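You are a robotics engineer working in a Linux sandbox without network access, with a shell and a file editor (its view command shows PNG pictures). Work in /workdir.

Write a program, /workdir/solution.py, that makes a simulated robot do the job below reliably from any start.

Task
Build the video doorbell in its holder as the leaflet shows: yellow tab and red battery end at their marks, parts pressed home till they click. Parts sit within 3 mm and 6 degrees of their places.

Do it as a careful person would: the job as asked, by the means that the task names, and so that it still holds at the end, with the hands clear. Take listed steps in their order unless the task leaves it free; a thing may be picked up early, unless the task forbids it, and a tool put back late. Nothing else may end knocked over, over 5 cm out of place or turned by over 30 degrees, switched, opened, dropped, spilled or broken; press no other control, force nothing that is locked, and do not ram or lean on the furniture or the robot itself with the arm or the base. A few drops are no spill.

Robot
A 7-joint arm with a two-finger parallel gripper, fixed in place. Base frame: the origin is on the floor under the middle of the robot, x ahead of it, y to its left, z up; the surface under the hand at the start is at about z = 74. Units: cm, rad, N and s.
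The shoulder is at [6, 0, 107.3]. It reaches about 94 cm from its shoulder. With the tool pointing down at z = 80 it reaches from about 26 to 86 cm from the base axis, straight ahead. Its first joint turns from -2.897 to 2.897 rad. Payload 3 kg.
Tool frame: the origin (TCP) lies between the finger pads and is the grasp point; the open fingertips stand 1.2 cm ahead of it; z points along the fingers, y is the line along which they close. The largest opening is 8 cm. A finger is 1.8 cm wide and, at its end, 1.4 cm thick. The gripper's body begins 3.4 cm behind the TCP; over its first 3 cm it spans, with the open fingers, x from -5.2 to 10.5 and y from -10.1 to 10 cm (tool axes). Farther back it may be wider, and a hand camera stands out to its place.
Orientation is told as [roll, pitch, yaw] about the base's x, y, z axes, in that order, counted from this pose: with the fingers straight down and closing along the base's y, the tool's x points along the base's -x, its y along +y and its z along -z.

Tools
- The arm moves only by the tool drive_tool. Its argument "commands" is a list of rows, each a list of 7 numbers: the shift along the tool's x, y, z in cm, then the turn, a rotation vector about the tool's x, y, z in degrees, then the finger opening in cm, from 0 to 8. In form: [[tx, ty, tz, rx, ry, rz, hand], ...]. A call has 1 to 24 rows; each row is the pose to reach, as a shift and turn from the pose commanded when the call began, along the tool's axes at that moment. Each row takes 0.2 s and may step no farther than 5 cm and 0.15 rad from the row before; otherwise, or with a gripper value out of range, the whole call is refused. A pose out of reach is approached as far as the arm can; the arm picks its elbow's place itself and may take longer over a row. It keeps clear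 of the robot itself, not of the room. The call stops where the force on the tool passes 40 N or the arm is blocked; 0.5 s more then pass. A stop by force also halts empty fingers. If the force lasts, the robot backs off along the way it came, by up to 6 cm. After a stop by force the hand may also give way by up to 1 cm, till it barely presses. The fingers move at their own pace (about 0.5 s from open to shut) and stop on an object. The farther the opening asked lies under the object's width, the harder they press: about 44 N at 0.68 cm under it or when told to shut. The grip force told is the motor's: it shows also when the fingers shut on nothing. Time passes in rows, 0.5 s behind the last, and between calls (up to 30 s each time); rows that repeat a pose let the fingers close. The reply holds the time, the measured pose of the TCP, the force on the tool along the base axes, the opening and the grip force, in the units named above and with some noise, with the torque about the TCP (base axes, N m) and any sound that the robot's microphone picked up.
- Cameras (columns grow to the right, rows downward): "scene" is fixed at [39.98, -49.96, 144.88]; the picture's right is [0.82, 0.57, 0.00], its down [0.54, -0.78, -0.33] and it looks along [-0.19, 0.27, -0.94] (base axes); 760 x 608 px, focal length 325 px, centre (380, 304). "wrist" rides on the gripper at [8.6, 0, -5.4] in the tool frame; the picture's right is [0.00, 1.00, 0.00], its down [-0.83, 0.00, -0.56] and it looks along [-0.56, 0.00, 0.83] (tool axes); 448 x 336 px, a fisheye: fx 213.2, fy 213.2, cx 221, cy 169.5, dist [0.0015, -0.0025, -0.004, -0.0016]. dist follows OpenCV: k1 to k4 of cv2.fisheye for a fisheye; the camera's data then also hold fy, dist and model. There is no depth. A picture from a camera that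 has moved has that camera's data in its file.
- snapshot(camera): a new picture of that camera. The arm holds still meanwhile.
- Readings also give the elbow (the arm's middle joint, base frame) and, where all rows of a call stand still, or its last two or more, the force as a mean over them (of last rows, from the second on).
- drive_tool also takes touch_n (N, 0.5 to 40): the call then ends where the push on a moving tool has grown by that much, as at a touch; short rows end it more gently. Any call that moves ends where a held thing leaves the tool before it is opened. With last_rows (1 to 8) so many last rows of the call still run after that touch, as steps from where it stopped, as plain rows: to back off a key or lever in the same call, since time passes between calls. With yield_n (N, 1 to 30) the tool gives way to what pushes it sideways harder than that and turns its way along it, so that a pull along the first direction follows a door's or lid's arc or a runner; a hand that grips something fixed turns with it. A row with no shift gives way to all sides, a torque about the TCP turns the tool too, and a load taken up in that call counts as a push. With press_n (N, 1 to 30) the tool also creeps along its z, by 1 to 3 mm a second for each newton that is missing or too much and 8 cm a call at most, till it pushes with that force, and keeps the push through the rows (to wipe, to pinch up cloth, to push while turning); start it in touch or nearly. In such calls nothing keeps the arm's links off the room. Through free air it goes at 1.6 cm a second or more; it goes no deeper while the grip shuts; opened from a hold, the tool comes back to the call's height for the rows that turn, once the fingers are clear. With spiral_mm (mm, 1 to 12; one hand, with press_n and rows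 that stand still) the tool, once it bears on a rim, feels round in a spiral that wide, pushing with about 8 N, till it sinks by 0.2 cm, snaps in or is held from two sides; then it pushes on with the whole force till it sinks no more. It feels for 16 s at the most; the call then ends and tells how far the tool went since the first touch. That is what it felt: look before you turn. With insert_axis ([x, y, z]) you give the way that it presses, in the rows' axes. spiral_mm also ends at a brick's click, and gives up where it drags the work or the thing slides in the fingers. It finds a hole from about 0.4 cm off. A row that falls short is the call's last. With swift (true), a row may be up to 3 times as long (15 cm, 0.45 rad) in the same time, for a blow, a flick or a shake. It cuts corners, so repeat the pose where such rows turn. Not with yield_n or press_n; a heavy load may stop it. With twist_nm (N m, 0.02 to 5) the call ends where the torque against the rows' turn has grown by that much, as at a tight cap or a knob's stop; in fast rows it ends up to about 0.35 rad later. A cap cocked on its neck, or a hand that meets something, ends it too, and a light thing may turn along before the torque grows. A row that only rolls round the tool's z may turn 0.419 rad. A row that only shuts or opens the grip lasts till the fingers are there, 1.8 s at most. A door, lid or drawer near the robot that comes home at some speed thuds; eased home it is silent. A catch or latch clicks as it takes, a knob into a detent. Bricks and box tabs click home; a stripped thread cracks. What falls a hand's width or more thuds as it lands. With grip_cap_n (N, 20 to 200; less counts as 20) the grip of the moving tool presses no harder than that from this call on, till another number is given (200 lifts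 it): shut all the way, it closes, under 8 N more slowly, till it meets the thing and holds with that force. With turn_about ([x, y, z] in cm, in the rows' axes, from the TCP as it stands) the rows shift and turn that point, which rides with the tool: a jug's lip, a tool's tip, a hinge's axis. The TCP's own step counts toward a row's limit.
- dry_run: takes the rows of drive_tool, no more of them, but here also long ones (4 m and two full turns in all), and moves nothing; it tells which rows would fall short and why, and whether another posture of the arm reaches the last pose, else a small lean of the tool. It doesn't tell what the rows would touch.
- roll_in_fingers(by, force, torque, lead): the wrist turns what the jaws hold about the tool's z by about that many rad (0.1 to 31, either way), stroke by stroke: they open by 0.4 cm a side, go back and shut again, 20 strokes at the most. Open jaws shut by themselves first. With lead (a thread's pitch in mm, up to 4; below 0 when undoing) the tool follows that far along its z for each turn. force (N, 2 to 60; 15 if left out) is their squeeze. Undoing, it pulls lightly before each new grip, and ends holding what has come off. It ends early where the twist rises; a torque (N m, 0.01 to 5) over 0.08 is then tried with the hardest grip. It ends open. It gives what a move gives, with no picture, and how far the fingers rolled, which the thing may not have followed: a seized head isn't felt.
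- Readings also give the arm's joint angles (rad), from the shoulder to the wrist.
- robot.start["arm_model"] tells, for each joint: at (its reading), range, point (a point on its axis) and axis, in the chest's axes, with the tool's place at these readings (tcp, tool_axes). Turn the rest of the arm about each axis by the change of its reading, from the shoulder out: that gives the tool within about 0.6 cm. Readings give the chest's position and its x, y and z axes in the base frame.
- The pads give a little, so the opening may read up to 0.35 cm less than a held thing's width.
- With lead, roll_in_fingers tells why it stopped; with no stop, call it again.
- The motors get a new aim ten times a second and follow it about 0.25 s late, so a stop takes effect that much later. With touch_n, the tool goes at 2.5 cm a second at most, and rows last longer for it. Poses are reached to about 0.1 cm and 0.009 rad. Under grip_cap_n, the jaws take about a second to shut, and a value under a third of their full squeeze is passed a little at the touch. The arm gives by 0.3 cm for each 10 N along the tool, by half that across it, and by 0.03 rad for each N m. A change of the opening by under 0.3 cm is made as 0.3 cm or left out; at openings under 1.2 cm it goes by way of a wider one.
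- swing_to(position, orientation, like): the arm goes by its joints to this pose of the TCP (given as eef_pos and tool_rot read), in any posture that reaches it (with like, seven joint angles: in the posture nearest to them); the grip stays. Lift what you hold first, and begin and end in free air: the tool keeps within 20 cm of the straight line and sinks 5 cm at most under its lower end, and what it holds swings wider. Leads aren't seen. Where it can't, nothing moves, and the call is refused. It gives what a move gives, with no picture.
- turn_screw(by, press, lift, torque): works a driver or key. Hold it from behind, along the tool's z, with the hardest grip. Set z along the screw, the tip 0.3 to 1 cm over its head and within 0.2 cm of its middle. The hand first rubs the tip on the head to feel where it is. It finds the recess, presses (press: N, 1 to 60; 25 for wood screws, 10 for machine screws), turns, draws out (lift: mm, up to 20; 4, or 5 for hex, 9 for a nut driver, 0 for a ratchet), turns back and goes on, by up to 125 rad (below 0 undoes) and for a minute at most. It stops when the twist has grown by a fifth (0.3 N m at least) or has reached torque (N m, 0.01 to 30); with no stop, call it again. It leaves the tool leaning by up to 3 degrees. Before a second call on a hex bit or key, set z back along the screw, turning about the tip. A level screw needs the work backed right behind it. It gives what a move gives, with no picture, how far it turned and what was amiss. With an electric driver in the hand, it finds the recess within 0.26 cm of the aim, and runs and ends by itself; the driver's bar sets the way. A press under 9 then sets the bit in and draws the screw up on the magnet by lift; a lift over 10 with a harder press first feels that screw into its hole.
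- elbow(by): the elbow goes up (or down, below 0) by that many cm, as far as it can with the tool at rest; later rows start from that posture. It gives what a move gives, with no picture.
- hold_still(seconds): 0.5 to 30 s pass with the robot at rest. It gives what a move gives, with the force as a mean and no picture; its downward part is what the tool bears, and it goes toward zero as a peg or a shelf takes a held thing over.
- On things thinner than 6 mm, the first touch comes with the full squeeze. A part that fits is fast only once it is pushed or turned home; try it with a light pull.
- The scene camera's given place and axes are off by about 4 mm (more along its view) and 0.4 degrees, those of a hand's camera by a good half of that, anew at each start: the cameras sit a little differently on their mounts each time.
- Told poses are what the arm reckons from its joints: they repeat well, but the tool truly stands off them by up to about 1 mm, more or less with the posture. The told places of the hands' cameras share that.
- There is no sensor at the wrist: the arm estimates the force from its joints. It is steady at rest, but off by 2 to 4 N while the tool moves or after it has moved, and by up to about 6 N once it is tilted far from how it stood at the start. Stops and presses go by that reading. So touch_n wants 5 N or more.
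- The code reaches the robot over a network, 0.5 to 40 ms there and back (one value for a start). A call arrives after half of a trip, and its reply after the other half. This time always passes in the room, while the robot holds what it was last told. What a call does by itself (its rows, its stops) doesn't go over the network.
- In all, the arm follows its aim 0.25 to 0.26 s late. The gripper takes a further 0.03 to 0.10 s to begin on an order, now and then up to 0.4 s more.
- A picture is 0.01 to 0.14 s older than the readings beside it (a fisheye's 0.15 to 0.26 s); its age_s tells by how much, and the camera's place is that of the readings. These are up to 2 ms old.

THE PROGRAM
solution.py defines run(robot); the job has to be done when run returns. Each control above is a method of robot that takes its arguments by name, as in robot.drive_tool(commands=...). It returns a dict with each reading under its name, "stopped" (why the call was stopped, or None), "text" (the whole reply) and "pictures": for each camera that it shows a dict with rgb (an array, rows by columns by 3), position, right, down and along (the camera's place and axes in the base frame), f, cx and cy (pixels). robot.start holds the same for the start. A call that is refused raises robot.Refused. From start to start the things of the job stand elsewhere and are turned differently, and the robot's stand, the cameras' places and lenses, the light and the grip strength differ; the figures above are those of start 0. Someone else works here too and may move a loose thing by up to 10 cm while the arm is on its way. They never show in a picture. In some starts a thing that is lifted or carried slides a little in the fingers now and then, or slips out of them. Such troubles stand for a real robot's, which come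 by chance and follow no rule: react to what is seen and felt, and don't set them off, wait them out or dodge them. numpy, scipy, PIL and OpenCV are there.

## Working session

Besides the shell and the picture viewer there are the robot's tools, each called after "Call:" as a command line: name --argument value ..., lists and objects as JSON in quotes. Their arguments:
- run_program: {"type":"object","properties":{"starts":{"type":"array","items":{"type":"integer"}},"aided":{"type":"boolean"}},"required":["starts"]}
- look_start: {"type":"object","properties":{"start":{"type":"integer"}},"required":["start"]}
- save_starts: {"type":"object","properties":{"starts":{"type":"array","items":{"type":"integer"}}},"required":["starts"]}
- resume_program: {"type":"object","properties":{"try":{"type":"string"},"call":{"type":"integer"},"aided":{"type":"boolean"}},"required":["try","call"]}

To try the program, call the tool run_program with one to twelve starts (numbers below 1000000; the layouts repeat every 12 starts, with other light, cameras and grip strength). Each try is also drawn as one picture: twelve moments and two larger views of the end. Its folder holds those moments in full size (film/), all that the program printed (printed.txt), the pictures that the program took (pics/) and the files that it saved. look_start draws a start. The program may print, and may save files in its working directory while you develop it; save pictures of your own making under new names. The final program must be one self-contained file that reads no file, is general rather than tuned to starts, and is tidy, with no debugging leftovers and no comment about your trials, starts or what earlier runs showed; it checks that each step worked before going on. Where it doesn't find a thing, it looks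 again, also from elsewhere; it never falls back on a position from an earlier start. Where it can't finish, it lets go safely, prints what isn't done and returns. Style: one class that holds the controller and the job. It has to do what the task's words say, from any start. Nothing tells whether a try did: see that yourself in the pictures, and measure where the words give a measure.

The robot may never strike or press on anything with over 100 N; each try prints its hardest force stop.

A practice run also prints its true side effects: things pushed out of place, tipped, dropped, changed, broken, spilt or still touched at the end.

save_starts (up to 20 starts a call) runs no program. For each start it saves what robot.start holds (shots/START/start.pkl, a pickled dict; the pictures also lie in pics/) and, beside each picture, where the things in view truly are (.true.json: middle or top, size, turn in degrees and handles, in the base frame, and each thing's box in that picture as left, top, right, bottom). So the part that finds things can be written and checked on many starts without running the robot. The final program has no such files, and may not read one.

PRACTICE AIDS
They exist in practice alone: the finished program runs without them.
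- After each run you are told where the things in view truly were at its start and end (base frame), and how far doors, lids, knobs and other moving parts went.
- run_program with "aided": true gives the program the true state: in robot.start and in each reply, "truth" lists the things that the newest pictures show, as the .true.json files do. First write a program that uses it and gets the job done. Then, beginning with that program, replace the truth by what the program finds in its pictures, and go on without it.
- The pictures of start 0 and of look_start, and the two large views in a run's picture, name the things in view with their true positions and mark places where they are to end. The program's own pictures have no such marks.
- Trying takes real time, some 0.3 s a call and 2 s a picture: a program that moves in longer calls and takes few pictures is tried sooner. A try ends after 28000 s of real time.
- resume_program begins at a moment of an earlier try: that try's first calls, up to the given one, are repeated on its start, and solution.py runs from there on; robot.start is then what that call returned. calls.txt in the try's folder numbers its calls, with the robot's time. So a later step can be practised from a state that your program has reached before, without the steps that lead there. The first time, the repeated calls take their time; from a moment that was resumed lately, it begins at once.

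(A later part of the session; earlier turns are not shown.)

```bash
cd /workdir; cat src/c_vision.py
```

```text
    # ------------------------------------------------------------------ pictures

    def develop(self, picture, tool, opening):
        """A wrist picture with its colours told relative to the table and to the local light."""
        rgb = picture["rgb"].astype(np.float32)
        logs = np.log(cv2.GaussianBlur(rgb, (0, 0), 0.7) + 8)
        tones = np.dstack([logs[..., 1], logs[..., 0] - logs[..., 1], logs[..., 2] - logs[..., 1]])
        if self.mount is None:
            axes = Rotation.from_matrix(np.c_[picture["right"], picture["down"], picture["along"]])
            self.mount = np.linalg.inv(tool) @ frame(picture["position"], axes.as_rotvec())
        view = Record(tool=tool, opening=opening, dist=picture["dist"],
                      focus=np.array([picture["f"], picture["fy"]]), middle=np.array([picture["cx"], picture["cy"]]),
                      rgb=cv2.GaussianBlur(rgb, (0, 0), 0.6))
        view.usable = self.unhidden(view, rgb.shape[:2])
        if self.cast is None:
            self.cast = self.table_cast(tones[view.usable > 0])
        tones[..., 1:] -= self.cast
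        light = tones[..., 0] + 0.12 * (tones[..., 1] > 0.3)
        ground = view.usable * ((np.linalg.norm(tones[..., 1:], axis=2) < 0.06)
                                | (np.linalg.norm(tones[..., 1:] - TRAY_TONE[1:], axis=2) < 0.08))
        level = np.median(light[ground > 0]) if ground.any() else np.median(light)
        for _ in range(2):
            weight = ground * (light > level - 0.35) + np.float32(1e-3) * (ground == 0)
            sums = cv2.resize(np.dstack([weight * np.where(ground, light, level), weight]).astype(np.float32),
                              None, fx=0.25, fy=0.25, interpolation=cv2.INTER_AREA)
            sums = cv2.resize(cv2.GaussianBlur(sums, (0, 0), 6), light.shape[::-1])
            level = sums[..., 0] / sums[..., 1]
        tones[..., 0] -= level
        view.tones = tones
        return view

    @staticmethod
    def table_cast(tones):
        """The commonest hue among those that a khaki table can have."""
        counts, reds, blues = np.histogram2d(tones[:, 1], tones[:, 2], (np.arange(-0.1, 0.25, 0.01),
                                                                        np.arange(-0.4, -0.06, 0.01)))
        i, j = np.unravel_index(cv2.GaussianBlur(counts, (0, 0), 1.5).argmax(), counts.shape)
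        near = np.linalg.norm(tones[:, 1:] - [reds[i], blues[j]], axis=1) < 0.05
        return np.median(tones[near, 1:], axis=0)

    def unhidden(self, view, size):
        """1 where the picture shows the room, 0 on the gripper and outside the fisheye's circle."""
        mask = np.zeros(size, np.uint8)
        cv2.circle(mask, tuple(int(x) for x in view.middle), int(1.07 * view.focus[0]), 1, -1)
        for sign in (-1, 1):
            for sections in (FINGER[:2], FINGER[1:3], FINGER[2:]):
                corners = [(sx * x, sign * (view.opening / 2 + y), z) for z, x, *ys in sections
                           for y in ys for sx in (-1, 1)]
                pixels = self.project(view, carry(view.tool, corners)).astype(np.int32)
                cv2.fillConvexPoly(mask, cv2.convexHull(pixels), 0)
        edge = self.project(view, carry(view.tool, [(3.3, y, -3.3) for y in np.linspace(-12, 12, 13)]))
        cv2.fillPoly(mask, [np.r_[edge, [[size[1], size[0]], [0, size[0]]]].astype(np.int32)], 0)
        return mask.astype(np.float32)

    def eye(self, view):
        return (view.tool @ self.mount)[:3, 3]

    def project(self, view, points, mount=None):
        """The pixels at which points of the base frame appear."""
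        camera = view.tool @ (self.mount if mount is None else mount)
        local = (points - camera[:3, 3]) @ camera[:3, :3]
        off_axis = np.maximum(np.hypot(local[..., 0], local[..., 1]), 1e-9)
        angle = np.arctan2(off_axis, local[..., 2])
        radius = angle * np.polyval([*view.dist[::-1], 1], np.minimum(angle, 1.3) ** 2)
        return view.middle + view.focus * local[..., :2] * (radius / off_axis)[..., None]

    @staticmethod
    def sample(image, pixels, interpolation=cv2.INTER_LINEAR):
        return cv2.remap(image, pixels.astype(np.float32), None, interpolation)

    def grid(self, view, middle, reach, scale):
        """The pixels of a level square grid with `scale` cells a cm; its rows follow y."""
        ticks = np.arange(-int(reach * scale), int(reach * scale) + 1) / scale
        return self.project(view, middle + np.dstack(np.meshgrid(ticks, ticks, [0.0])))

    @staticmethod
    def classify(tones):
        """The share of each colour in each of some tones."""
        weights = SPREADS ** -2
        distances = tones ** 2 @ weights.T - 2 * tones @ (MEANS * weights).T + (MEANS ** 2 * weights).sum(1)
        shares = (1 + distances / 6) ** -4.5 / SPREADS.prod(1) ** 0.5
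        return np.float32(shares / shares.sum(2, keepdims=True))

    def colours(self, view, middle, reach, scale):
        """The share of each colour in the cells of a grid, 0 where they are hidden."""
        pixels = self.grid(view, middle, reach, scale)
        return self.classify(self.sample(view.tones, pixels)) * self.sample(view.usable, pixels)[..., None]

    # ------------------------------------------------------------------ shapes in pictures

    @staticmethod
    def flatten(points, eye, middle, cells, scale):
        """Where points fall on a level grid around `middle`, seen from `eye`."""
        stretch = (eye[2] - middle[2]) / np.maximum(eye[2] - points[..., 2:], 1.0)
        return (eye[:2] + (points[..., :2] - eye[:2]) * stretch - middle[:2]) * scale + cells

    def paint(self, shape, pose, eye, middle, reach, scale):
        """The surface labels that a thing in this pose casts on a grid."""
        cells = int(reach * scale)
        labels = np.zeros((2 * cells + 1, 2 * cells + 1), np.uint8)
        local_eye = carry(np.linalg.inv(pose), eye)

        def fill(outline, label):
            cv2.fillConvexPoly(labels, np.int32(outline * 16), label, shift=4)

        def rims(part):
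            return self.flatten(carry(pose, part.rims), eye, middle, cells, scale).astype(np.float32)

        def nearness(part):
            return -abs(local_eye[2] - part.heights[0]), -np.hypot(*(local_eye[:2] - part.at))

        for part in sorted(shape, key=nearness):
            low, high = rims(part)
            beneath = labels.copy() if part.hole else None
            fill(cv2.convexHull(np.r_[low, high]), part.side)
            if part.side == MIRROR and pose[2, 2] < 0.7:
                skyward = np.tile(part.normals @ pose[2, :3] > 0.5, 2)
                fill(cv2.convexHull(np.r_[low, high][skyward]) if skyward.any() else low, part.top)
            elif local_eye[2] > part.heights[1]:
                fill(high, part.top)
            if part.hole and not part.heights[0] < local_eye[2] < part.heights[1]:
                low, high = (cv2.convexHull(rim) for rim in rims(part.hole))
                area, floor = cv2.intersectConvexConvex(low, high)
                if area > 1:
                    gap = cv2.fillConvexPoly(np.zeros_like(labels), np.int32(floor * 16), 1, shift=4)
                    np.copyto(labels, beneath, where=gap > 0)
        width = 2 * int(np.ceil(0.35 * scale)) + 1
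        grown = cv2.dilate(np.uint8(labels > 0), cv2.getStructuringElement(cv2.MORPH_ELLIPSE, (width, width)))
        labels[(grown > 0) & (labels == 0)] = AROUND
        return labels

    @staticmethod
    def span(shape):
        """The middle of a shape in its own frame, and the reach of a grid that holds its picture."""
        points = np.vstack([part.rims.reshape(-1, 3) for part in shape])
        height = points[:, 2].max()
        return np.array([0, 0, height / 2]), 1.08 * np.hypot(points[:, 0], points[:, 1]).max() + 0.8 * height + 0.4

    def match(self, shape, views, poses, slack, scale, tilting=False, first=AROUND):
        """The pose, shifted level by up to `slack`, that the colours favour, and how well it agrees (up to 1).

        Only the surfaces from the label `first` on have a say.
        """
        core, reach = self.span(shape)
        middle = carry(poses[0], core)
        margin = int(slack * scale)
        wide = (int(reach * scale) + margin + 0.5) / scale
        shares = [self.colours(view, middle, wide, scale) for view in views]
        votes = [np.ascontiguousarray((share @ VOTES).transpose(2, 0, 1)) for share in shares]

        def rate(pose):
            total, masks = np.zeros((2 * margin + 1, 2 * margin + 1), np.float32), []
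            for view, vote in zip(views, votes):
                labels = self.paint(shape, pose, self.eye(view), middle, reach, scale)
                masks.append(labels >= SOLID)
                for label in np.flatnonzero(np.bincount(labels.ravel())[first:]) + first:
                    total += cv2.matchTemplate(vote[label], np.float32(labels == label), cv2.TM_CCORR)
            _, score, _, cell = cv2.minMaxLoc(total)
            return score, pose, cell, masks

        best = max(map(rate, poses), key=lambda rated: rated[0])
        radius = reach - 1.6 * core[2]
        for step in (0.6, 0.3, 0.15) if tilting else ():
            for _ in range(4):
                pose, angle = best[1], min(step / radius, step / 2)
                changes = [frame((0, 0, sign * step)) @ pose for sign in (-1, 1)]
                changes += [pose @ frame(core, turn) @ frame(-core) for turn in angle * np.r_[np.eye(3), -np.eye(3)]]
                best = max([best, *map(rate, changes)], key=lambda rated: rated[0])
                if best[1] is pose:
                    break
        score, pose, (i, j), masks = best
        seen = sum(share[j:j + len(mask), i:i + len(mask)][mask].sum() for share, mask in zip(shares, masks))
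        whole = np.mean([mask.sum() for mask in masks])
        return Record(pose=frame(((i - margin) / scale, (j - margin) / scale, 0)) @ pose,
                      agreement=score / max(seen, 0.6 * whole, scale ** 2 * len(views) * (first == AROUND) * 1.5, 1))

    def borders(self, shape, pose, view):
        """Points and tangents (own frame) of the colour borders that a view should show, and the colour steps."""
        eye = self.eye(view)
        local_eye = carry(np.linalg.inv(pose), eye)
        points, tangents, owners = [], [], []
        for part, sign in [(part, 1) for part in shape] + [(part.hole, -1) for part in shape if part.hole]:
            facing = sign * ((local_eye - part.rims[0]) * part.normals).sum(1) > 0
            along = np.cross([0, 0, 1.0], part.normals)
            tall = np.ptp(part.heights) > 0.1
            pieces = [(part.rims[0], along, (facing & tall) | (local_eye[2] < part.heights[0])),
                      (part.rims[1], along, facing | (local_eye[2] > part.heights[1]))]
            if np.ptp(part.heights) > 0.5 and sign > 0:
                pieces += [(part.rims[0] + share * (part.rims[1] - part.rims[0]), 0 * along + [0, 0, 1],
                            facing != np.roll(facing, 1)) for share in (0.2, 0.4, 0.6, 0.8)]
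            for rim, tangent, visible in pieces:
                points.append(rim[visible])
                tangents.append(tangent[visible])
                owners.append(np.tile([part.side, part.top], (visible.sum(), 1)))
        points, tangents, owners = np.vstack(points), np.vstack(tangents), np.vstack(owners)

        core, reach = self.span(shape)
        middle, scale = carry(pose, core), min(24, 210 / reach)
        labels = self.paint(shape, pose, eye, middle, reach, scale)
        cells, ahead = (self.flatten(carry(pose, x), eye, middle, len(labels) // 2, scale)
                        for x in (points, points + 0.01 * tangents))
        across = unit(ahead - cells)[:, ::-1] * [1, -1]
        sides = np.stack([self.sample(labels, (cells + sign * 1.8 * across)[None], cv2.INTER_NEAREST)[0]
                          for sign in (1, -1)], axis=1)
        keep = ((sides[:, 0] != sides[:, 1]) & (sides.max(1) >= SOLID) & (sides != VAGUE).all(1)
                & (sides[:, :, None] == owners[:, None]).any((1, 2)))

        pixels = self.grid(view, middle, reach, scale / 3)
        labels = cv2.resize(labels, pixels.shape[:2], interpolation=cv2.INTER_NEAREST_EXACT)
        rgb, usable = self.sample(view.rgb, pixels), self.sample(view.usable, pixels) > 0.99
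        tints = np.full((len(LABELS), 3), np.nan)
        for label in np.unique(labels[usable & (labels >= SOLID)]):
            tints[label] = np.median(rgb[usable & (labels == label)], axis=0)
        return points[keep], tangents[keep], tints[sides[keep]]

    def trace(self, shape, pose, view, radius):
        """Finds a shape's borders within `radius` pixels: own points, pixels found, normals and weights."""
        points, tangents, tints = self.borders(shape, pose, view)
        pixels = self.project(view, carry(pose, points))
        along = unit(self.project(view, carry(pose, points + 0.01 * tangents)) - pixels)
        normals = along[:, ::-1] * [1, -1]
        steps = np.arange(-radius - 1.5, radius + 1.6, 0.5)
        lines = pixels[:, None] + steps[:, None] * normals[:, None]
        shown = self.sample(view.usable, lines).min(1) > 0.99 if len(points) else []
        if not np.any(shown):
            return np.zeros((0, 3)), np.zeros((0, 2)), np.zeros((0, 2)), np.zeros(0)
        points, pixels, along, normals, lines, tints = (
            values[shown] for values in (points, pixels, along, normals, lines, tints))
        profiles = np.mean([self.sample(view.rgb, lines + side * along[:, None], cv2.INTER_CUBIC)
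                            for side in (-1, 0, 1)], axis=0)
        tints = np.where(np.isnan(tints), profiles[:, [0, -1]], tints)
        change = tints[:, 1] - tints[:, 0]
        slopes = np.einsum("nsc,nc->ns", profiles[:, 2:] - profiles[:, :-2], unit(change))
        inner = slopes[:, 1:-1]
        highest = (inner >= slopes[:, 2:]) & (inner >= slopes[:, :-2])
        peaks = inner * highest * np.exp(-0.5 * (steps[2:-2] / radius) ** 2)
        rows, k = np.arange(len(points)), peaks.argmax(1)
        before, top, after = slopes[rows, k], slopes[rows, k + 1], slopes[rows, k + 2]
        offsets = steps[k + 2] + 0.25 * np.clip((before - after) / np.minimum(before - 2 * top + after, -1e-6), -1, 1)
        weights = (peaks.max(1) > 0) * np.clip((top - 1.5) / 10, 0, 1)
        return points, pixels + offsets[:, None] * normals, normals, weights

    def refine(self, shape, views, pose, spread, radii=(3, 2, 1.5, 1.5), calibrate=False):
        """Fits a pose, and if asked the camera's mount, to the borders in the views.

        `spread` tells how far the given pose may be off along and about its own axes.
        Returns the pose and the share of the borders that were found where it puts them.
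        """
        spread = np.r_[spread, [0.3] * 3 + [0.01] * 3] if calibrate else np.array(spread)
        state, mount = np.zeros(len(spread)), self.mount

        def unpack(x):
            return pose @ frame(x[:3], x[3:6]), mount @ frame(x[6:9], x[9:]) if calibrate else mount

        def misses(x):
            trial, trial_mount = unpack(x)
            return np.concatenate([((self.project(view, carry(trial, points), trial_mount) - found) * normals).sum(1)
                                   for view, (points, found, normals, _) in zip(views, traces)])

        for radius in radii:
            traces = [self.trace(shape, unpack(state)[0], view, radius) for view in views]
            trust = np.concatenate([trace[3] for trace in traces])
            miss = misses(state)
            slope = np.column_stack([(misses(state + 1e-4 * axis) - miss) / 1e-4 for axis in np.eye(len(state))])
            for _ in range(4):
                weights = trust / (1 + (miss / (0.3 * radius)) ** 2)
                step = np.linalg.solve(slope.T * weights @ slope + np.diag(spread ** -2.0),
                                       -slope.T @ (weights * miss) - state / spread ** 2)
                state, miss = state + step, miss + slope @ step
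            self.mount = unpack(state)[1]
        return unpack(state)[0], np.sum((trust > 0) & (np.abs(miss) < 1)) / max(len(miss), 10)

    @staticmethod
    def strokes(view):
        """The direction and strength of the edges in a view, whichever side of them is the brighter."""
        slopes = cv2.Sobel(view.rgb, cv2.CV_32F, 1, 0) + 1j * cv2.Sobel(view.rgb, cv2.CV_32F, 0, 1)
        strokes = (slopes ** 2 / (np.abs(slopes) + 20) ** 1.5).sum(2)
        return np.float32(np.dstack([strokes.real, strokes.imag]))

    def steadiness(self, points, before, after):
        """1 if what filled the hull of these points stays put from one view to the other, less if it shifts."""
        outline = cv2.convexHull(np.int32(self.project(before, points)))
        hull = cv2.fillConvexPoly(np.zeros_like(before.usable), outline, 1)
        mask = cv2.dilate(hull, np.ones((5, 5))) * cv2.erode(before.usable, np.ones((5, 5)))
        pattern = (self.strokes(before) * mask[..., None])[14:-14, 14:-14]
        scores = cv2.matchTemplate(self.strokes(after), pattern, cv2.TM_CCORR)
        return scores[13:16, 13:16].max() / max(scores.max(), 1e-6)

    # ------------------------------------------------------------------ finding things

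    def sharpness(self, view, points):
        """How well a view shows these places of the table: best from close by and from straight above."""
        rays = self.eye(view) - points
        return rays[..., 2] ** 4 / (rays ** 2).sum(-1) ** 3

    def mosaic(self, views, middle, reach, scale=3):
        """The colours around a place, each cell mainly from the view that shows it best."""
        middle = np.array([middle[0], middle[1], TABLE_Z + 1.5])
        ticks = np.arange(-int(reach * scale), int(reach * scale) + 1) / scale
        places = middle + np.dstack(np.meshgrid(ticks, ticks, [0.0]))
        total = sum(self.colours(view, middle, reach, scale) * self.sharpness(view, places)[..., None] ** 3
                    for view in views)
        shares = np.float32(total / np.maximum(total.sum(2, keepdims=True), 1e-30))
        shares = {hue: shares[..., HUES == hue].sum(2) for hue in HUES}
        bare = cv2.erode(np.uint8(shares["ground"] + shares["tray"] + shares["blend"] > 0.5), np.ones((3, 3)))
        table = np.zeros_like(bare)
        if bare.any():
            outline = max(cv2.findContours(bare, cv2.RETR_EXTERNAL, cv2.CHAIN_APPROX_SIMPLE)[0], key=cv2.contourArea)
            cv2.fillConvexPoly(table, cv2.convexHull(outline), 1)
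        table = cv2.erode(table, np.ones((2 * scale + 1, 2 * scale + 1))) > 0
        table &= (distance_out(places) > NEAREST - 4) & (distance_out(places) < FARTHEST)
        if "holder" in self.poses:
            table &= np.linalg.norm(places - self.poses["holder"][:3, 3], axis=2) < WORK_RADIUS
        return Record(views=views, places=places, scale=scale, shares=shares, table=table)

    def spots(self, name, mosaic, toppled=False):
        """The places where a thing's colour gathers on the bare table, the likeliest first."""
        hues = {LOOKS[name][0], *(("dark", "pale") if toppled else ())}
        size = max(np.prod(part.half) for part in SHAPES[name]) ** 0.5 * mosaic.scale
        gathered = cv2.GaussianBlur(sum(mosaic.shares[hue] for hue in hues), (0, 0), 0.8 * size)
        ground = cv2.GaussianBlur(mosaic.shares["ground"] + mosaic.shares["tray"], (0, 0), 1.3 * size + 3)
        highest = cv2.dilate(gathered, np.ones((4 * mosaic.scale + 1, 4 * mosaic.scale + 1)))
        peaks = (gathered == highest) & (gathered > 0.03) & mosaic.table
        return mosaic.places[peaks][np.argsort(-(gathered * ground)[peaks])]

    def best_views(self, views, place, count):
        """The views that show a place best."""
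        patch = place + np.dstack(np.meshgrid([-1.5, 0, 1.5], [-1.5, 0, 1.5], [0.0]))
        worth = [self.sharpness(view, place) * self.sample(view.usable, self.project(view, patch)).mean() ** 4
                 for view in views]
        return [views[k] for k in np.argsort(worth)[::-1][:count] if worth[k] >= 0.1 * max(worth)]

    def without(self, views, names):
        """The same views with these things blanked out."""
        copies = []
        for view in views:
            usable = view.usable.copy()
            for name in set(names) & set(self.poses):
                for part in SHAPES[name]:
                    for rim in np.linspace(*part.rims, 4):
                        points = np.maximum(carry(self.poses[name], rim), (-np.inf, -np.inf, TABLE_Z))
                        pixels = np.int32(self.project(view, points))
                        cv2.fillPoly(usable, [pixels], 0)
                        cv2.polylines(usable, [pixels], True, 0, 4)
            copies.append(Record(**{**vars(view), "usable": usable}))
        return copies

    def changes(self, name, view, before):
        """A view in which the holder and its parts pass for bare table, except where a part's colours are new."""
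        now, then, near = np.log(view.rgb + 8), np.log(before.rgb + 8), np.ones((5, 5))
        now -= np.median((now - then)[view.usable > 0], axis=0)
        changed = np.uint8(np.maximum(now - cv2.dilate(then, near), cv2.erode(then, near) - now).max(2) > 0.18)
        changed = cv2.morphologyEx(cv2.medianBlur(changed, 3), cv2.MORPH_CLOSE, np.ones((7, 7)))
        own = VOTES[:, [label for part in SHAPES[name] for label in (part.side, part.top)]].max(1) > 0.5
        new = (cv2.dilate(changed, np.ones((3, 3))) > 0) & (self.classify(view.tones) @ own > 0.3)
        work = self.without([view], ["holder", "shell", *(set(PARTS) - set(self.loose))])[0].usable < view.usable
        return Record(**{**vars(view), "tones": np.where((work & ~new)[..., None], np.float32(MEANS[0]), view.tones)})

    def recognise(self, name, views, place, posture=(0, 0, 0), tilting=False, aloft=False):
        """The best match of a thing near a place, lying in a posture on the table, in a tray or, `aloft`, higher."""
        shape, posture = SHAPES[name], frame(turn=posture)
        core, reach = self.span(shape)
        full = LOOKS[name][1] if abs(posture[2, 2]) > 0.99 else 2 * np.pi
        height = -carry(posture, self.corners(name) - core)[:, 2].min()
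        levels = np.arange(0.8, 4.2, 0.8) if aloft else (0, TRAY_FLOOR) if reach < 6 else (TRAY_FLOOR * (reach < 11),)
        poses = [frame((place[0], place[1], TABLE_Z + level + height), yaw * UP) @ posture @ frame(-core)
                 for level in levels for yaw in np.linspace(0, full, max(1, int(full * reach)), endpoint=False)]
        return self.match(shape, views, poses, 0.5 + 0.35 * reach + 1.5 * aloft, min(10, 36 / reach), tilting)

    def middle(self, name, pose=None):
        return carry(self.poses[name] if pose is None else pose, self.span(SHAPES[name])[0])

    def sightings(self, name, mosaic, count):
        """A thing's level fits at the likeliest spots of a mosaic, the best first, with scores of up to 2."""
        found = []
        for place in self.spots(name, mosaic)[:count]:
            views = self.best_views(mosaic.views, place, 2)
            match = self.recognise(name, views, place)
            if match.agreement > -0.3:
                spread = (1, 1, 0.3, 0.003, 0.003, 0.1)
                pose, support = self.refine(SHAPES[name], views, match.pose, spread, (4, 2, 1.5))
                found.append(Record(name=name, pose=pose, score=match.agreement + support))
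        return sorted(found, key=lambda sighting: -sighting.score)

    def note_furniture(self, views):
        """Notes where the trays and the leaflet stand around the holder."""
        holder = self.poses["holder"]
        self.trays = []
        for tray in self.sightings("tray", self.mosaic(views, holder[:3, 3], 55, 2), 4):
            if tray.score > 1 and all(np.linalg.norm((tray.pose - other)[:3, 3]) > 15 for other in self.trays):
                self.trays.append(tray.pose)
        if holder[:3, 1] @ (holder[:3, 3] - SHOULDER) < 0:
            holder = holder @ frame(turn=np.pi * UP)
        shape, foot, slope = SHAPES["leaflet foot"], holder @ frame((0, 18, 0.3)), frame(turn=(LEAFLET_SLOPE, 0, 0))
        poses = [foot @ frame(turn=yaw * UP) @ slope for yaw in np.arange(-0.4, 0.41, 0.03)]
        match = self.match(shape, views[1:4], poses, 18, 2)
        if match.agreement > 0.2:
            fits = [self.refine(shape, views, match.pose @ frame((side, 0, 0)), (1, 0.5, 0.5, 0.003, 0.03, 0.03),
                                (6, 4, 3, 2)) for side in (-3, -1.5, 0, 1.5, 3)]
            self.poses["leaflet"] = max(fits, key=lambda fit: fit[1])[0]

    def note_parts(self, views, middle, reach, least):
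        """Notes the loose parts around a place, each at the spot that suits it best, and returns their names."""
        noted = []
        for group in (["board", "cover"], [name for name in PARTS if name not in ("board", "cover")]):
            group = [name for name in group if name in self.loose]
            known = [name for name in self.poses if name not in self.loose or name in noted]
            mosaic = self.mosaic(self.without(views, known), middle, reach)
            found = [sighting for name in group for sighting in self.sightings(name, mosaic, 10 if reach > 20 else 4)]
            for sighting in sorted(found, key=lambda sighting: -sighting.score):
                name, place = sighting.name, self.middle(sighting.name, sighting.pose)
                if (sighting.score > least and name not in noted
                        and all(np.linalg.norm(self.middle(other) - place) > 2 for other in noted)):
                    noted.append(name)
                    self.poses[name] = sighting.pose
        return noted

    def wrong_way_up(self, name, views, pose):
        """Whether the end faces in sight are patterned where they should be plain, or the other way round."""
        wrong = []
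        for view, end in product(views, (0, 1) if name in PATTERNED else ()):
            patch = lattice((-0.5, 0.5), (-0.5, 0.5), [SHAPES[name][-1].heights[end]] * 2, step=0.07)
            pixels = self.project(view, carry(pose, patch))[None]
            facing = unit(self.eye(view) - pose[:3, 3]) @ pose[:3, 2] * (2 * end - 1)
            if facing > 0.35 and self.sample(view.usable, pixels).min() > 0.99:
                contrast = np.log(self.sample(view.rgb[..., 0], pixels) + 8).std()
                wrong.append((contrast > 0.1) != (end == PATTERNED[name]))
        return 2 * sum(wrong) > len(wrong)

    def fit(self, name, views, pose, level):
        """A part's pose fitted from a rough one, with a score of about 2 at the most.

        A `level` part keeps a face parallel to the table.
        """
        shape, freedom = SHAPES[name], np.full(3, 0.2)
        if level:
            axis, core = np.abs(pose[2, :3]).argmax(), self.middle(name, pose)
            turn = np.cross(pose[:3, axis] * np.sign(pose[2, axis]), UP)
            pose = frame(core, unit(turn) * np.arcsin(np.linalg.norm(turn))) @ frame(-core) @ pose
            freedom[np.arange(3) != axis] = 0.003
        pose, support = self.refine(shape, views, pose, (0.5, 0.5, 0.5, *freedom), (4, 3, 2, 1.5, 1.5))
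        agreement = self.match(shape, views, [pose], 0, min(16, 100 / self.span(shape)[1])).agreement
        lowest = min(pose[2, 3], carry(pose, self.corners(name))[:, 2].min()) - TABLE_Z
        rests = level and np.abs(lowest - np.array([0, TRAY_FLOOR, TRAY_RIM])).min() < 0.22
        score = support + agreement + 0.2 * rests - 0.5 * self.wrong_way_up(name, views, pose)
        return Record(pose=pose, level=rests, score=score + 0.08 * pose[:3, 2] @ self.upward.get(name, UP))

    def measure(self, name, views, place, aloft=False):
        """The best fit of a part near a place, whether it stands, leans or has toppled."""
        fits = []
        for posture in POSTURES[:POSTURE_COUNTS.get(name)]:
            for level in (True, False):
                match = self.recognise(name, views, place, posture, not level, aloft)
                fits.append(self.fit(name, views, match.pose, level))
            if np.abs(fits[-1].pose[2, :3]).max() > 0.995:
                fits.append(self.fit(name, views, fits[-1].pose, level=True))
            best = max(fits, key=lambda fit: fit.score)
            if best.score > 1.7 and tilt(best.pose) < 0.1:
                break
        best.views, best.aloft = views, aloft
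        return best
```

```bash
cd /workdir; cat src/d_search.py
```

```text
    # ------------------------------------------------------------------ looking around

    def look(self, goal=None):
        if goal is not None:
            self.travel(goal)
            if abs(self.reading["joint angles"][2]) > 0.6:
                self.reading = self.robot.elbow(by=10)
        picture = self.robot.snapshot(camera="wrist")["pictures"]["wrist"]
        return self.develop(picture, self.measured(), self.reading["opening"])

    def find_holder(self):
        """Turns the camera on the spot till it sees the holder."""
        place = self.tool[:3, 3].copy()
        for turn in (None, 0, 0.8, -0.8, 1.6, -1.6):
            self.cast = None
            view = self.look(None if turn is None else tool_pose(place, azimuth(place) + turn))
            found = self.sightings("holder", self.mosaic([view], place, 75, 2), 4)
            if found and found[0].score > 0.65:
                self.poses["holder"] = found[0].pose
                return
        raise RuntimeError("the holder is not in sight")

    def survey(self, stagger=0.0):
        """Views of the whole work place, from two arcs around the robot."""
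        holder = self.poses["holder"][:3, 3]
        away = distance_out(holder)
        views = []
        for radius, arcs in ((away - 21, (-37, -18, 0, 18, 37)), (min(away, 68), (43, 22, 0, -22, -43))):
            for arc in arcs:
                angle = azimuth(holder) + (arc - stagger * np.sign(arc)) / radius
                place = SHOULDER + max(NEAREST, radius - stagger / 2) * heading(angle)
                views.append(self.look(tool_pose((*place[:2], TABLE_Z + 22), angle)))
        return views

    def circle_holder(self, extra):
        """Views of the holder from all four sides, taken `extra` cm higher than usual."""
        holder = self.poses["holder"]
        outward = azimuth(holder[:3, 3])
        outward += wrap(2 * (np.arctan2(holder[1, 1], holder[0, 1]) - outward)) / 2
        stands = ((-1, 8, 0), (-1, 15, 3), (0, 15, 2), (0, 7, 0), (1, 8, 0), (1, 15, 3), (2, 9, 0))
        views = []
        for quarter, height, ahead in stands:
            yaw = outward + quarter * np.pi / 2
            views.append(self.look(tool_pose(holder[:3, 3] + (height + extra) * UP + ahead * heading(yaw), yaw)))
        return views

    def calibrate(self):
        """Measures the holder's exact pose together with the camera's true place on the hand."""
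        shape, holder = SHAPES["holder"], self.poses["holder"].copy()
        for extra in (0, 1.5, 3):
            views = self.circle_holder(extra)
            seen = np.concatenate([self.match(shape, [view], [holder], 2, 8).pose[:2, 3] for view in views])
            terms = np.vstack([np.c_[np.eye(2), -view.tool[:2, :2]] for view in views])
            holder[:2, 3], shift = np.linalg.lstsq(terms, seen, rcond=None)[0].reshape(2, 2)
            self.mount = frame((*shift, 0)) @ self.mount
            holder, support = self.refine(shape, views, holder, (1, 1, 0.003, 0.003, 0.003, 0.1),
                                          (6, 4, 3, 2, 1.5, 1.5), calibrate=True)
            if support > 0.75:
                break
        if support < 0.5:
            raise RuntimeError("the holder could not be measured")
        pins = self.match(shape[-2:], views, [holder, holder @ frame(turn=np.pi * UP)], 0, 20)
        self.poses["holder"] = self.poses["shell"] = pins.pose

    def take_stock(self):
        """Finds the holder and all that lies around it."""
        self.find_holder()
        holder = self.poses["holder"][:3, 3]
        outward = azimuth(holder)
        self.cast = None
        view = self.look(tool_pose(holder + 24 * UP - 5 * heading(outward), outward))
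        found = self.sightings("holder", self.mosaic([view], holder, 25), 2)
        if not found or found[0].score < 1:
            raise RuntimeError("the holder is not in sight")
        self.poses["holder"] = frame((*found[0].pose[:2, 3], TABLE_Z)) @ frame(-found[0].pose[:3, 3]) @ found[0].pose
        views = self.survey()
        self.note_furniture(views)
        self.calibrate()
        self.note_furniture(views)
        self.note_parts(views, holder, 55, 0.7)
        self.work_views = self.look_at(holder, 5)

    def viewpoint(self, place, side):
        """A pose that shows a place from close by and from one side."""
        outward, holder = azimuth(place), self.poses["holder"][:3, 3]
        aside = (place - holder) @ heading(azimuth(holder) + np.pi / 2)
        side = np.clip(aside + side, -SIDEWAYS, SIDEWAYS) - aside
        for back in range(20):
            pose = tool_pose((*place[:2], TABLE_Z + 10.5 + back / 2), outward)
            pose[:3, 3] += (2 - back) * heading(outward) + side * heading(outward + np.pi / 2)
            if self.strain(pose) < 0.7 and self.clearance([pose], 8) > 1:
                break
        return pose

    def look_at(self, place, spread):
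        """Two views of a place, from the nearer side first."""
        self.hand = 8.0
        nearer = np.sign(azimuth(self.tool[:3, 3]) - azimuth(place)) or 1
        return [self.look(self.viewpoint(place, side * nearer)) for side in (spread, -spread)]

    @staticmethod
    def best_of(fits, least=0.0):
        """The best of some fits, made one by one till one is convincing, or None if none will do."""
        best = None
        for fit in filter(None, fits):
            if fit.score > (best.score if best else least):
                best = fit
            if fit.score > CONVINCING:
                break
        return best

    def unclaimed(self, name, spots):
        """The spots at which no other part is known to lie."""
        places = [self.middle(other) for other in self.loose if other != name and other in self.poses]
        return [spot for spot in spots if all(np.linalg.norm((spot - place)[:2]) > 1.5 for place in places)]

    def inspect(self, name, place):
        """Looks for a part on the table around a place, and again from over it if it lies off to one side."""
        for _ in range(3):
            views = self.look_at(place, 6)
            noted = self.note_parts(views, place, 14, 1.0)
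            others = [other for other in self.poses if other != name and (other in noted or other not in self.loose)]
            views = self.without(views, others)
            spots = self.unclaimed(name, self.spots(name, self.mosaic(views, place, 14), toppled=True))
            spots = [self.middle(name)] if name in noted else spots[:3]
            found = self.best_of((self.measure(name, views, spot) for spot in spots), PLAUSIBLE)
            if not found:
                return None
            found.others, seen_at = others, self.middle(name, found.pose)
            if np.linalg.norm((seen_at - place)[:2]) < 3:
                return found
            place = seen_at
        return None

    def inspect_work(self, name):
        """Looks for a part that lies on the holder, by what has changed there."""
        self.hand = 8.0
        views = self.without([self.changes(name, self.look(before.tool), before) for before in self.work_views],
                             {"leaflet", *self.loose} - {name})
        spots = self.spots(name, self.mosaic(views, self.poses["holder"][:3, 3], 14), toppled=True)
        over = self.distance(SHAPES["holder"], carry(np.linalg.inv(self.poses["holder"]), spots) * (1, 1, 0)) < 1
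        spots = self.unclaimed(name, spots[over])[:2]
        return self.best_of((self.measure(name, views, spot, aloft=True) for spot in spots), 0.75)

    def search(self, name):
        """Surveys the work place anew and follows up what may be the part."""
        self.poses.pop(name, None)
        views, holder = self.survey(self.random.uniform(0, 8)), self.poses["holder"][:3, 3]
        self.note_furniture(views)
        noted = self.note_parts(views, holder, 55, 0.7)
        leads = [self.middle(name)] if name in noted else []
        claimed = [other for other in self.poses if other != name and (other in noted or other not in self.loose)]
        mosaic = self.mosaic(self.without(views, claimed), holder, 55)
        leads += self.unclaimed(name, self.spots(name, mosaic, toppled=True))[:4]
        return self.best_of(self.inspect(name, place) for place in leads)

    def locate(self, name):
        """Finds a part: where it was last seen, else on the holder, else anywhere."""
        found = self.inspect(name, self.middle(name)) if name in self.poses else None
        if not found or found.score < CONVINCING:
            found = self.best_of([found, self.inspect_work(name)])
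        if not found or found.score < (CONVINCING if self.tries > 2 else PLAUSIBLE):
            found = self.best_of([found, self.search(name)])
        if not found:
            raise RuntimeError(f"the {name} is not in sight")
        self.poses[name] = found.pose
        return found
```

```bash
cd /workdir; cat src/e_job.py
```

```text
    # ------------------------------------------------------------------ taking and setting down

    def grasp(self, name, number, flip, departures):
        """A way to take a part as it lies, with a cost for all but the room around it."""
        hold, part = PARTS[name].grips[number], self.poses[name]
        turn, pitch, twist, roll, along, aside, off, shallower, wider = departures
        if hold.across is not None:
            axes = hold.across
        elif LOOKS[name][1]:
            axes, twist = frame(turn=turn * UP), 0
        else:
            part, axes, twist = part @ frame(turn=turn * UP), Y, 0
        pads = part @ frame(hold.at) @ axes @ frame(turn=flip * UP) @ frame((along * hold.leeway, 0, 0))
        hand = frame(turn=(0, pitch, 0)) @ TOOL_DOWN @ frame((aside, 0, hold.depth * (1 - abs(shallower)) - FINGERTIP))
        tool = pads @ frame((0, off, 0), (roll, 0, twist)) @ hand
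        direct = number == 0 and not np.any(departures[1:-1])
        lean, strain = np.pi - tilt(tool), max(self.strain(tool), self.strain(tool @ frame((0, 0, -HOVER))))
        askew = 16 if hold.across is Z else 2 * abs(pitch) + 6 * max(0, abs(pitch) - 0.8)
        cost = (3 * (not direct) + 0.3 * number + COSTS @ np.abs(departures) + askew + lean + 1.5 * strain
                + 30 * (max(0, lean - 0.85) + max(0, strain - 0.9))
                + 0.1 * abs(self.yaw_and_lean(tool)[0] - azimuth(tool[:3, 3]) - 0.4))
        return Record(name=name, kind=(number, flip), departures=departures, direct=direct, cost=cost, strain=strain,
                      tool=tool, pose=np.linalg.inv(pads @ hand) @ part, width=hold.width, twist=twist,
                      opening=hold.width + 1.1 + 2 * wider + 1.5 * abs(twist))

    def ranked(self, grasps):
        """Grasps by their whole cost, which counts the room that they leave on the way in."""
        openings = [grasp.opening for grasp in grasps]
        rooms = [self.rooms([grasp.tool @ frame((0, 0, -back)) for grasp in grasps], openings) for back in (0, 1.2)]
        for grasp, room in zip(grasps, np.min(rooms, axis=0)):
            grasp.room = room
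            grasp.cost += 10 * max(0, 0.3 - room) + 30 * max(0, 0.12 - room)
        return sorted(grasps, key=lambda grasp: grasp.cost)

    def plan_grasp(self, name):
        """The grasp with which the part goes in. Without room for that, it searches for one to move the part."""
        toppled = 0.6 < tilt(self.poses[name]) < 2.5
        kinds = [(number, flip) for number, hold in enumerate(PARTS[name].grips) for flip in (0, np.pi)
                 if toppled or hold.across is not Z]
        turns = np.arange(24) * np.pi / 12 if PARTS[name].grips[0].across is None else [0]
        best = self.ranked([self.grasp(name, *kind, np.r_[turn, np.zeros(len(RANGES) - 2), wider])
                            for kind in kinds[:2] for turn in turns for wider in (0, -0.25)])[:1]
        if best[0].cost > 3:
            for kind in kinds:
                tries = self.random.uniform(-RANGES, RANGES, (2500, len(RANGES)))
                tries[:, 2:] *= self.random.random((len(tries), len(RANGES) - 2))
                elite = sorted((self.grasp(name, *kind, row) for row in tries), key=lambda grasp: grasp.cost)
                elite = self.ranked(elite[:600])[:20]
                for step in 0.5 * 0.75 ** np.arange(8):
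                    tries = np.repeat([grasp.departures for grasp in elite], 12, axis=0)
                    tries += step * np.minimum(RANGES, 0.6) * self.random.normal(size=tries.shape)
                    offspring = self.ranked([self.grasp(name, *kind, row) for row in np.clip(tries, -RANGES, RANGES)])
                    elite = sorted(elite + offspring, key=lambda grasp: grasp.cost)[:20]
                best.append(elite[0])
        best = min(best, key=lambda grasp: grasp.cost)
        if best.room < -0.1 or best.strain > 1.2:
            self.snags.clear()
            raise RuntimeError(f"there is no room to take the {name}")
        return best

    def doubt(self, sign):
        """Ends an attempt on a sign of trouble in the pictures, unless the same sign ended the attempt before."""
        repeated, self.setback = sign == self.setback, None
        if not repeated:
            raise RuntimeError(sign)

    def approach(self, name):
        """Finds a part and brings the open fingers over it. Returns the grasp, trued by a last look."""
        found = self.locate(name)
        views, fit = found.views, found
        for _ in range(3):
            grasp, planned = self.plan_grasp(name), self.poses[name]
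            self.hand = grasp.opening
            view = self.look(grasp.tool @ frame((0, 0, -HOVER)))
            if found.aloft:
                grasp.direct = False
                break
            views = [*views, *self.without([view], found.others)]
            fit = self.fit(name, views, planned, fit.level)
            if self.refine(SHAPES[name], [view], fit.pose, np.full(6, 1e-3), (2,))[1] < 0.35:
                self.doubt(f"the {name} is not where it was")
            rival = self.measure(name, views, self.middle(name, fit.pose)) if fit.score < 1.7 else fit
            if rival.score < fit.score + 0.05:
                self.poses[name], grasp.tool = fit.pose, fit.pose @ np.linalg.inv(planned) @ grasp.tool
                break
            self.poses[name], fit = rival.pose, rival
        return grasp

    def pick(self, name):
        """Finds a part, takes it and lifts it."""
        self.tries += 1
        grasp = self.approach(name)
        slack = 0.28 if grasp.direct else 0.6
        if not (self.move(grasp.tool @ frame((0, 0, -2.2)), 2.2) and self.feel(grasp.tool, 0.45, 7, slack)):
            self.snags += [self.measured() @ frame((0, side * (grasp.opening / 2 + 0.7), FINGERTIP)) @ TOOL_DOWN
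                           for side in (-1, 1)]
            raise RuntimeError(f"a finger met something beside the {name}")
        self.hand = 0.0
        self.stay(7, grip_cap_n=20 if name == "seal" else 45)
        opening, play = self.reading["opening"], 0.3 + 2 * abs(grasp.twist)
        if not max(0.15, grasp.width - play if grasp.direct else 0.4 * grasp.width) < opening < grasp.width + play:
            raise RuntimeError(f"the fingers did not close on the {name} as planned")
        miss = (np.linalg.inv(grasp.tool) @ self.measured())[:3, 3]
        grasp.pose, grasp.width, grasp.view = frame(-miss * (1, 0, 1)) @ grasp.pose, opening, self.look()
        self.held, self.upward[name], self.tries = grasp, UP, 0
        del self.poses[name]
        self.snags.clear()
        self.lift()

    def lift(self):
        """Raises the hand, with what it holds, clear of the things on the table."""
        points = carry(self.tool, FINGER_POINTS)
        if self.held:
            points = np.r_[points, carry(self.tool @ self.held.pose, self.corners(self.held.name))]
        distance = TABLE_Z + CARRY_HEIGHT - points[:, 2].min()
        if distance > 0:
            self.rise(distance)

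    def has_slid(self):
        """Whether the held part has moved in the fingers since they closed on it."""
        held = self.held
        return self.steadiness(carry(held.view.tool @ held.pose, self.corners(held.name)), held.view, self.look()) < 0.7

    def release(self):
        name, self.hand = self.held.name, self.held.opening
        self.poses[name], self.held = self.measured() @ self.held.pose, None
        self.upward[name] = self.poses[name][:3, 2]
        self.stay(4)
        self.move(self.tool @ frame((0, 0, -2.5)), 1.3)
        self.lift()

    def resting_pose(self):
        """The tool's pose with the held part on a free spot before the holder, as upright as the hand allows."""
        name, holder = self.held.name, self.poses["holder"][:3, 3]
        outward = azimuth(holder)
        spots = carry(frame(holder, outward * UP), lattice((-21, -9), (-24, 24), (0.5, 0.5), step=1.5))
        room = self.room_at(spots, self.span(SHAPES[name])[1] + 4) + self.random.uniform(0, 0.2, len(spots))
        spot = spots[np.argmax(room - 0.05 * np.linalg.norm(spots - holder, axis=1))]
        turn, lean = self.yaw_and_lean(np.linalg.inv(self.held.pose))
        options = []
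        for leaning, yaw in product(np.linspace(min(np.linalg.norm(lean), 0.95), 0, 10),
                                    outward + np.arange(-3, 6) * np.pi / 6):
            tool = tool_pose(spot, yaw, leaning * carry(frame(turn=(yaw - turn) * UP), unit(lean)))
            corners = carry(tool @ self.held.pose, self.corners(name))
            tool[:3, 3] += (*(spot - corners.mean(0))[:2], TABLE_Z + 0.25 - corners[:, 2].min())
            if self.strain(tool) < 0.5 and self.clearance([tool], self.held.opening) > 0.2:
                options.append((0.05 * abs(yaw - self.yaw_and_lean(self.tool)[0]) - leaning, len(options), tool))
        return min(options)[2] if options else tool_pose(spot + 2 * UP, outward)

    def put_down(self):
        """Sets the held part down gently; where it meets something above the table, it tries elsewhere."""
        for _ in range(3):
            goal = self.resting_pose()
            self.lift()
            self.travel(frame(CARRY_HEIGHT * UP) @ goal)
            self.move(frame(3.0 * UP) @ goal, 2.5)
            if self.feel(frame(-0.9 * UP) @ goal, 0.3, 5, 1.6):
                break
            self.snags.append(frame((*goal[:2, 3], TABLE_Z + 1)))
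        self.release()

    # ------------------------------------------------------------------ fitting

    def seat(self, name):
        return self.poses["holder"] @ frame(PARTS[name].seat)

    def height(self):
        """How high the held part's underside is over the table."""
        return (self.measured() @ self.held.pose)[2, 3] - self.poses["holder"][2, 3]

    def insert(self):
        """Brings the held part to its seat, feels for the way in and presses it home."""
        name = self.held.name
        part = PARTS[name]
        seats = [self.seat(name) @ frame(turn=turn * UP) for turn in ((0,) if LOOKS[name][1] else (0, np.pi))]
        seat = min(seats, key=lambda seat: abs(self.yaw_and_lean(seat @ np.linalg.inv(self.held.pose))[0]
                                               - azimuth(seat[:3, 3]) - np.pi / 4))
        push = -UP - BENDING * heading(azimuth(seat[:3, 3]))

        def tool_at(height):
            return frame((height - part.seat[2]) * UP) @ seat @ np.linalg.inv(self.held.pose)

        self.travel(tool_at(CARRY_HEIGHT + 0.3))
        if self.has_slid():
            self.doubt(f"the {name} slid in the fingers")
        self.clicked = False
        for _ in range(2):
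            for gap in (1.4, 1.0):
                self.move(tool_at(part.rim + gap), 1.0)
            unloaded = self.reading["force"][2]
            self.feel(tool_at(part.seat[2] - 0.5), 0.2, 6, part.rim - part.seat[2] + 0.7)
            if self.height() > part.lodged and not self.clicked:
                self.stay(3, press_n=10, spiral_mm=4)
            astray = np.linalg.norm((self.measured() @ self.held.pose - seat)[:2, 3]) > 0.35
            if part.clicks and not self.clicked and not astray and self.height() < part.lodged + 0.25:
                self.stay(12, press_n=28, insert_axis=(unit(push) @ self.tool[:3, :3]).tolist())
            lodged = self.height() < part.lodged
            self.move(frame(-push * max(self.reading["force"][2] - unloaded - 4, 0) / STIFFNESS) @ self.tool)
            if self.clicked if part.clicks else lodged:
                return
            self.rise(part.rim + 1.4 - self.height(), 0.5)
        raise RuntimeError(f"the {name} did not go home")

    def sits(self, name, views):
        """Whether the views show a part in its seat."""
        shape, seat = SHAPES[name], self.seat(name)
        pose = self.refine(shape, views, seat, (0.2, 0.2, 0.2, 0.05, 0.05, 0.05))[0]
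        agreement = self.match(shape, views, [pose], 0, min(16, 100 / self.span(shape)[1]), first=SOLID).agreement
        return agreement > 0.35 and np.linalg.norm((pose - seat)[:3, 3]) < 0.4 and tilt(pose) < 0.13

    def review(self, name):
        """Makes sure that a part just fitted sits in its place; in doubt it looks again from elsewhere."""
        place = self.seat(name)[:3, 3]
        views = self.look_at(place, 5)
        if PARTS[name].clicks and not self.clicked:
            raise RuntimeError(f"the {name} came loose")
        sideways = (tool_pose((*place[:2], TABLE_Z + 10), azimuth(place) + turn) for turn in (np.pi / 2, -np.pi / 2))
        if not (self.sits(name, views) or self.sits(name, [self.look(stand) for stand in sideways])):
            raise RuntimeError(f"the {name} does not sit in its place")
        self.poses[name], self.work_views = self.seat(name), views

    def install(self, name):
        """Fits one part. After a setback it is set down, sought anew and taken again."""
        for _ in range(14):
            try:
                if self.held:
                    self.put_down()
                self.pick(name)
                if self.held.direct:
                    self.insert()
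                    self.release()
                    self.review(name)
                    self.loose.remove(name)
                    return
            except (RuntimeError, self.robot.Refused) as setback:
                print(f"Setback: {setback}.")
                self.setback = str(setback)
                self.back_off()
        raise RuntimeError(f"the {name} would not go in")

    def back_off(self):
        """Frees empty fingers from what is around them and raises them."""
        if not self.held:
            self.hand = min(8.0, self.reading["opening"] + 0.8)
            self.stay(3)
            self.move(self.tool @ frame((0, 0, -2.5)), 1.3)
            self.lift()

    def build(self):
        try:
            self.take_stock()
            for name in PARTS:
                self.install(name)
            print("The doorbell is built.")
        except (RuntimeError, self.robot.Refused) as trouble:
            print(f"Stopped: {trouble}. Not fitted: {', '.join(self.loose)}.")
        for _ in range(3):
            with suppress(RuntimeError, self.robot.Refused):
                if self.held:
                    self.put_down()
        with suppress(RuntimeError, self.robot.Refused):
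            self.rise(max(0.0, TABLE_Z + 20 - self.tool[2, 3]), 4.0)


def run(robot):
    Doorbell(robot).build()
```

```bash
cd /workdir/dev; cat build.py; python build.py; wc -l ../solution.py; grep -n "truth\|open(" ../solution.py | head; tail -5 ../solution.py; cat rv.py; cat sm.py
```

```text
import glob,sys
s=''.join(open(f).read() for f in sorted(glob.glob('/workdir/src/[a-e]_*.py')))
for t in sys.argv[1:]: s+=open('/workdir/dev/'+t+'.py').read()
compile(s,'s','exec'); open('/workdir/solution.py','w').write(s); print(len(s.splitlines()),'lines')
1365 lines
1365 ../solution.py
            self.rise(max(0.0, TABLE_Z + 20 - self.tool[2, 3]), 4.0)


def run(robot):
    Doorbell(robot).build()
import sys,glob,re,collections
D=collections.defaultdict(list)
for f in sorted(sum((glob.glob(f'/workdir/runs/{r}*/trace.txt') for r in sys.argv[1:]),[])):
    for sec in open(f).read().split('== ')[1:]:
        m=re.findall(r'review \[true (\S+) (\S+) z(\S+) y(\S+) t(\S+)\]',sec)
        if m: D[sec.split('\n')[0]].append(list(map(float,m[-1])))
import numpy as np
for k,v in D.items():
    v=np.array(v); 
    if k=='speaker': v[:,3]=(v[:,3]+90)%180-90
    print(k,len(v),v.min(0),v.max(0))
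import sys,glob,re,numpy as np
from lib import *
for f in sorted(sum((glob.glob(f'/workdir/runs/{r}*/trace.txt') for r in sys.argv[1:]),[])):
    t=open(f).read(); o=[]
    for sec in t.split('== ')[1:]:
        name=sec.split('\n')[0]; ev=''
        for l in sec.split('\n'):
            if ' pick ' in l and '!!' not in l: ev+='D' if 'direct True' in l else 'n' if 'direct False' in l else '?'
            if '!!' in l: ev+='!'+('slip' if 'slipped' in l else 'slid' if 'slid' in l else 'close' if 'close' in l else 'snag' if 'met' in l else 'home' if 'home' in l else 'sit' if 'sit in' in l else 'room' if 'room' in l else 'moved' if 'where' in l else 'sight' if 'sight' in l else 'X')+' '
            if 'call insert' in l: ev+='s' if 'spiral' in l else 'p' if 'press_n' in l else ''
            if 'inspect_work' in l and 'call' not in l: ev+='W' if 'score' in l else 'w'
            if 'DROP' in l: ev+='v'
            m=re.search(r'inspect.* true tilt (\d+)',l)
            if m and int(m[1])>35: ev+=f'<{m[1]}>'
            if "'pop'" in l: ev+='POP'
            m=re.search(r' steady (\S+)',l)
            if m and float(m[1])<.9: ev+=f'({m[1]})'
            if ' review ' in l and l.count('agree')>1: ev+='R2'
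            if 'call survey' in l or 'call inspect' in l or 'call pick {}' in l or 'call review' in l or 'call release' in l: ev+='#'
        o.append(name[:3]+':'+ev)
    print(f.split('/')[-2],t.strip().split('\n')[-1].split()[1]+'s',' '.join(o))
```

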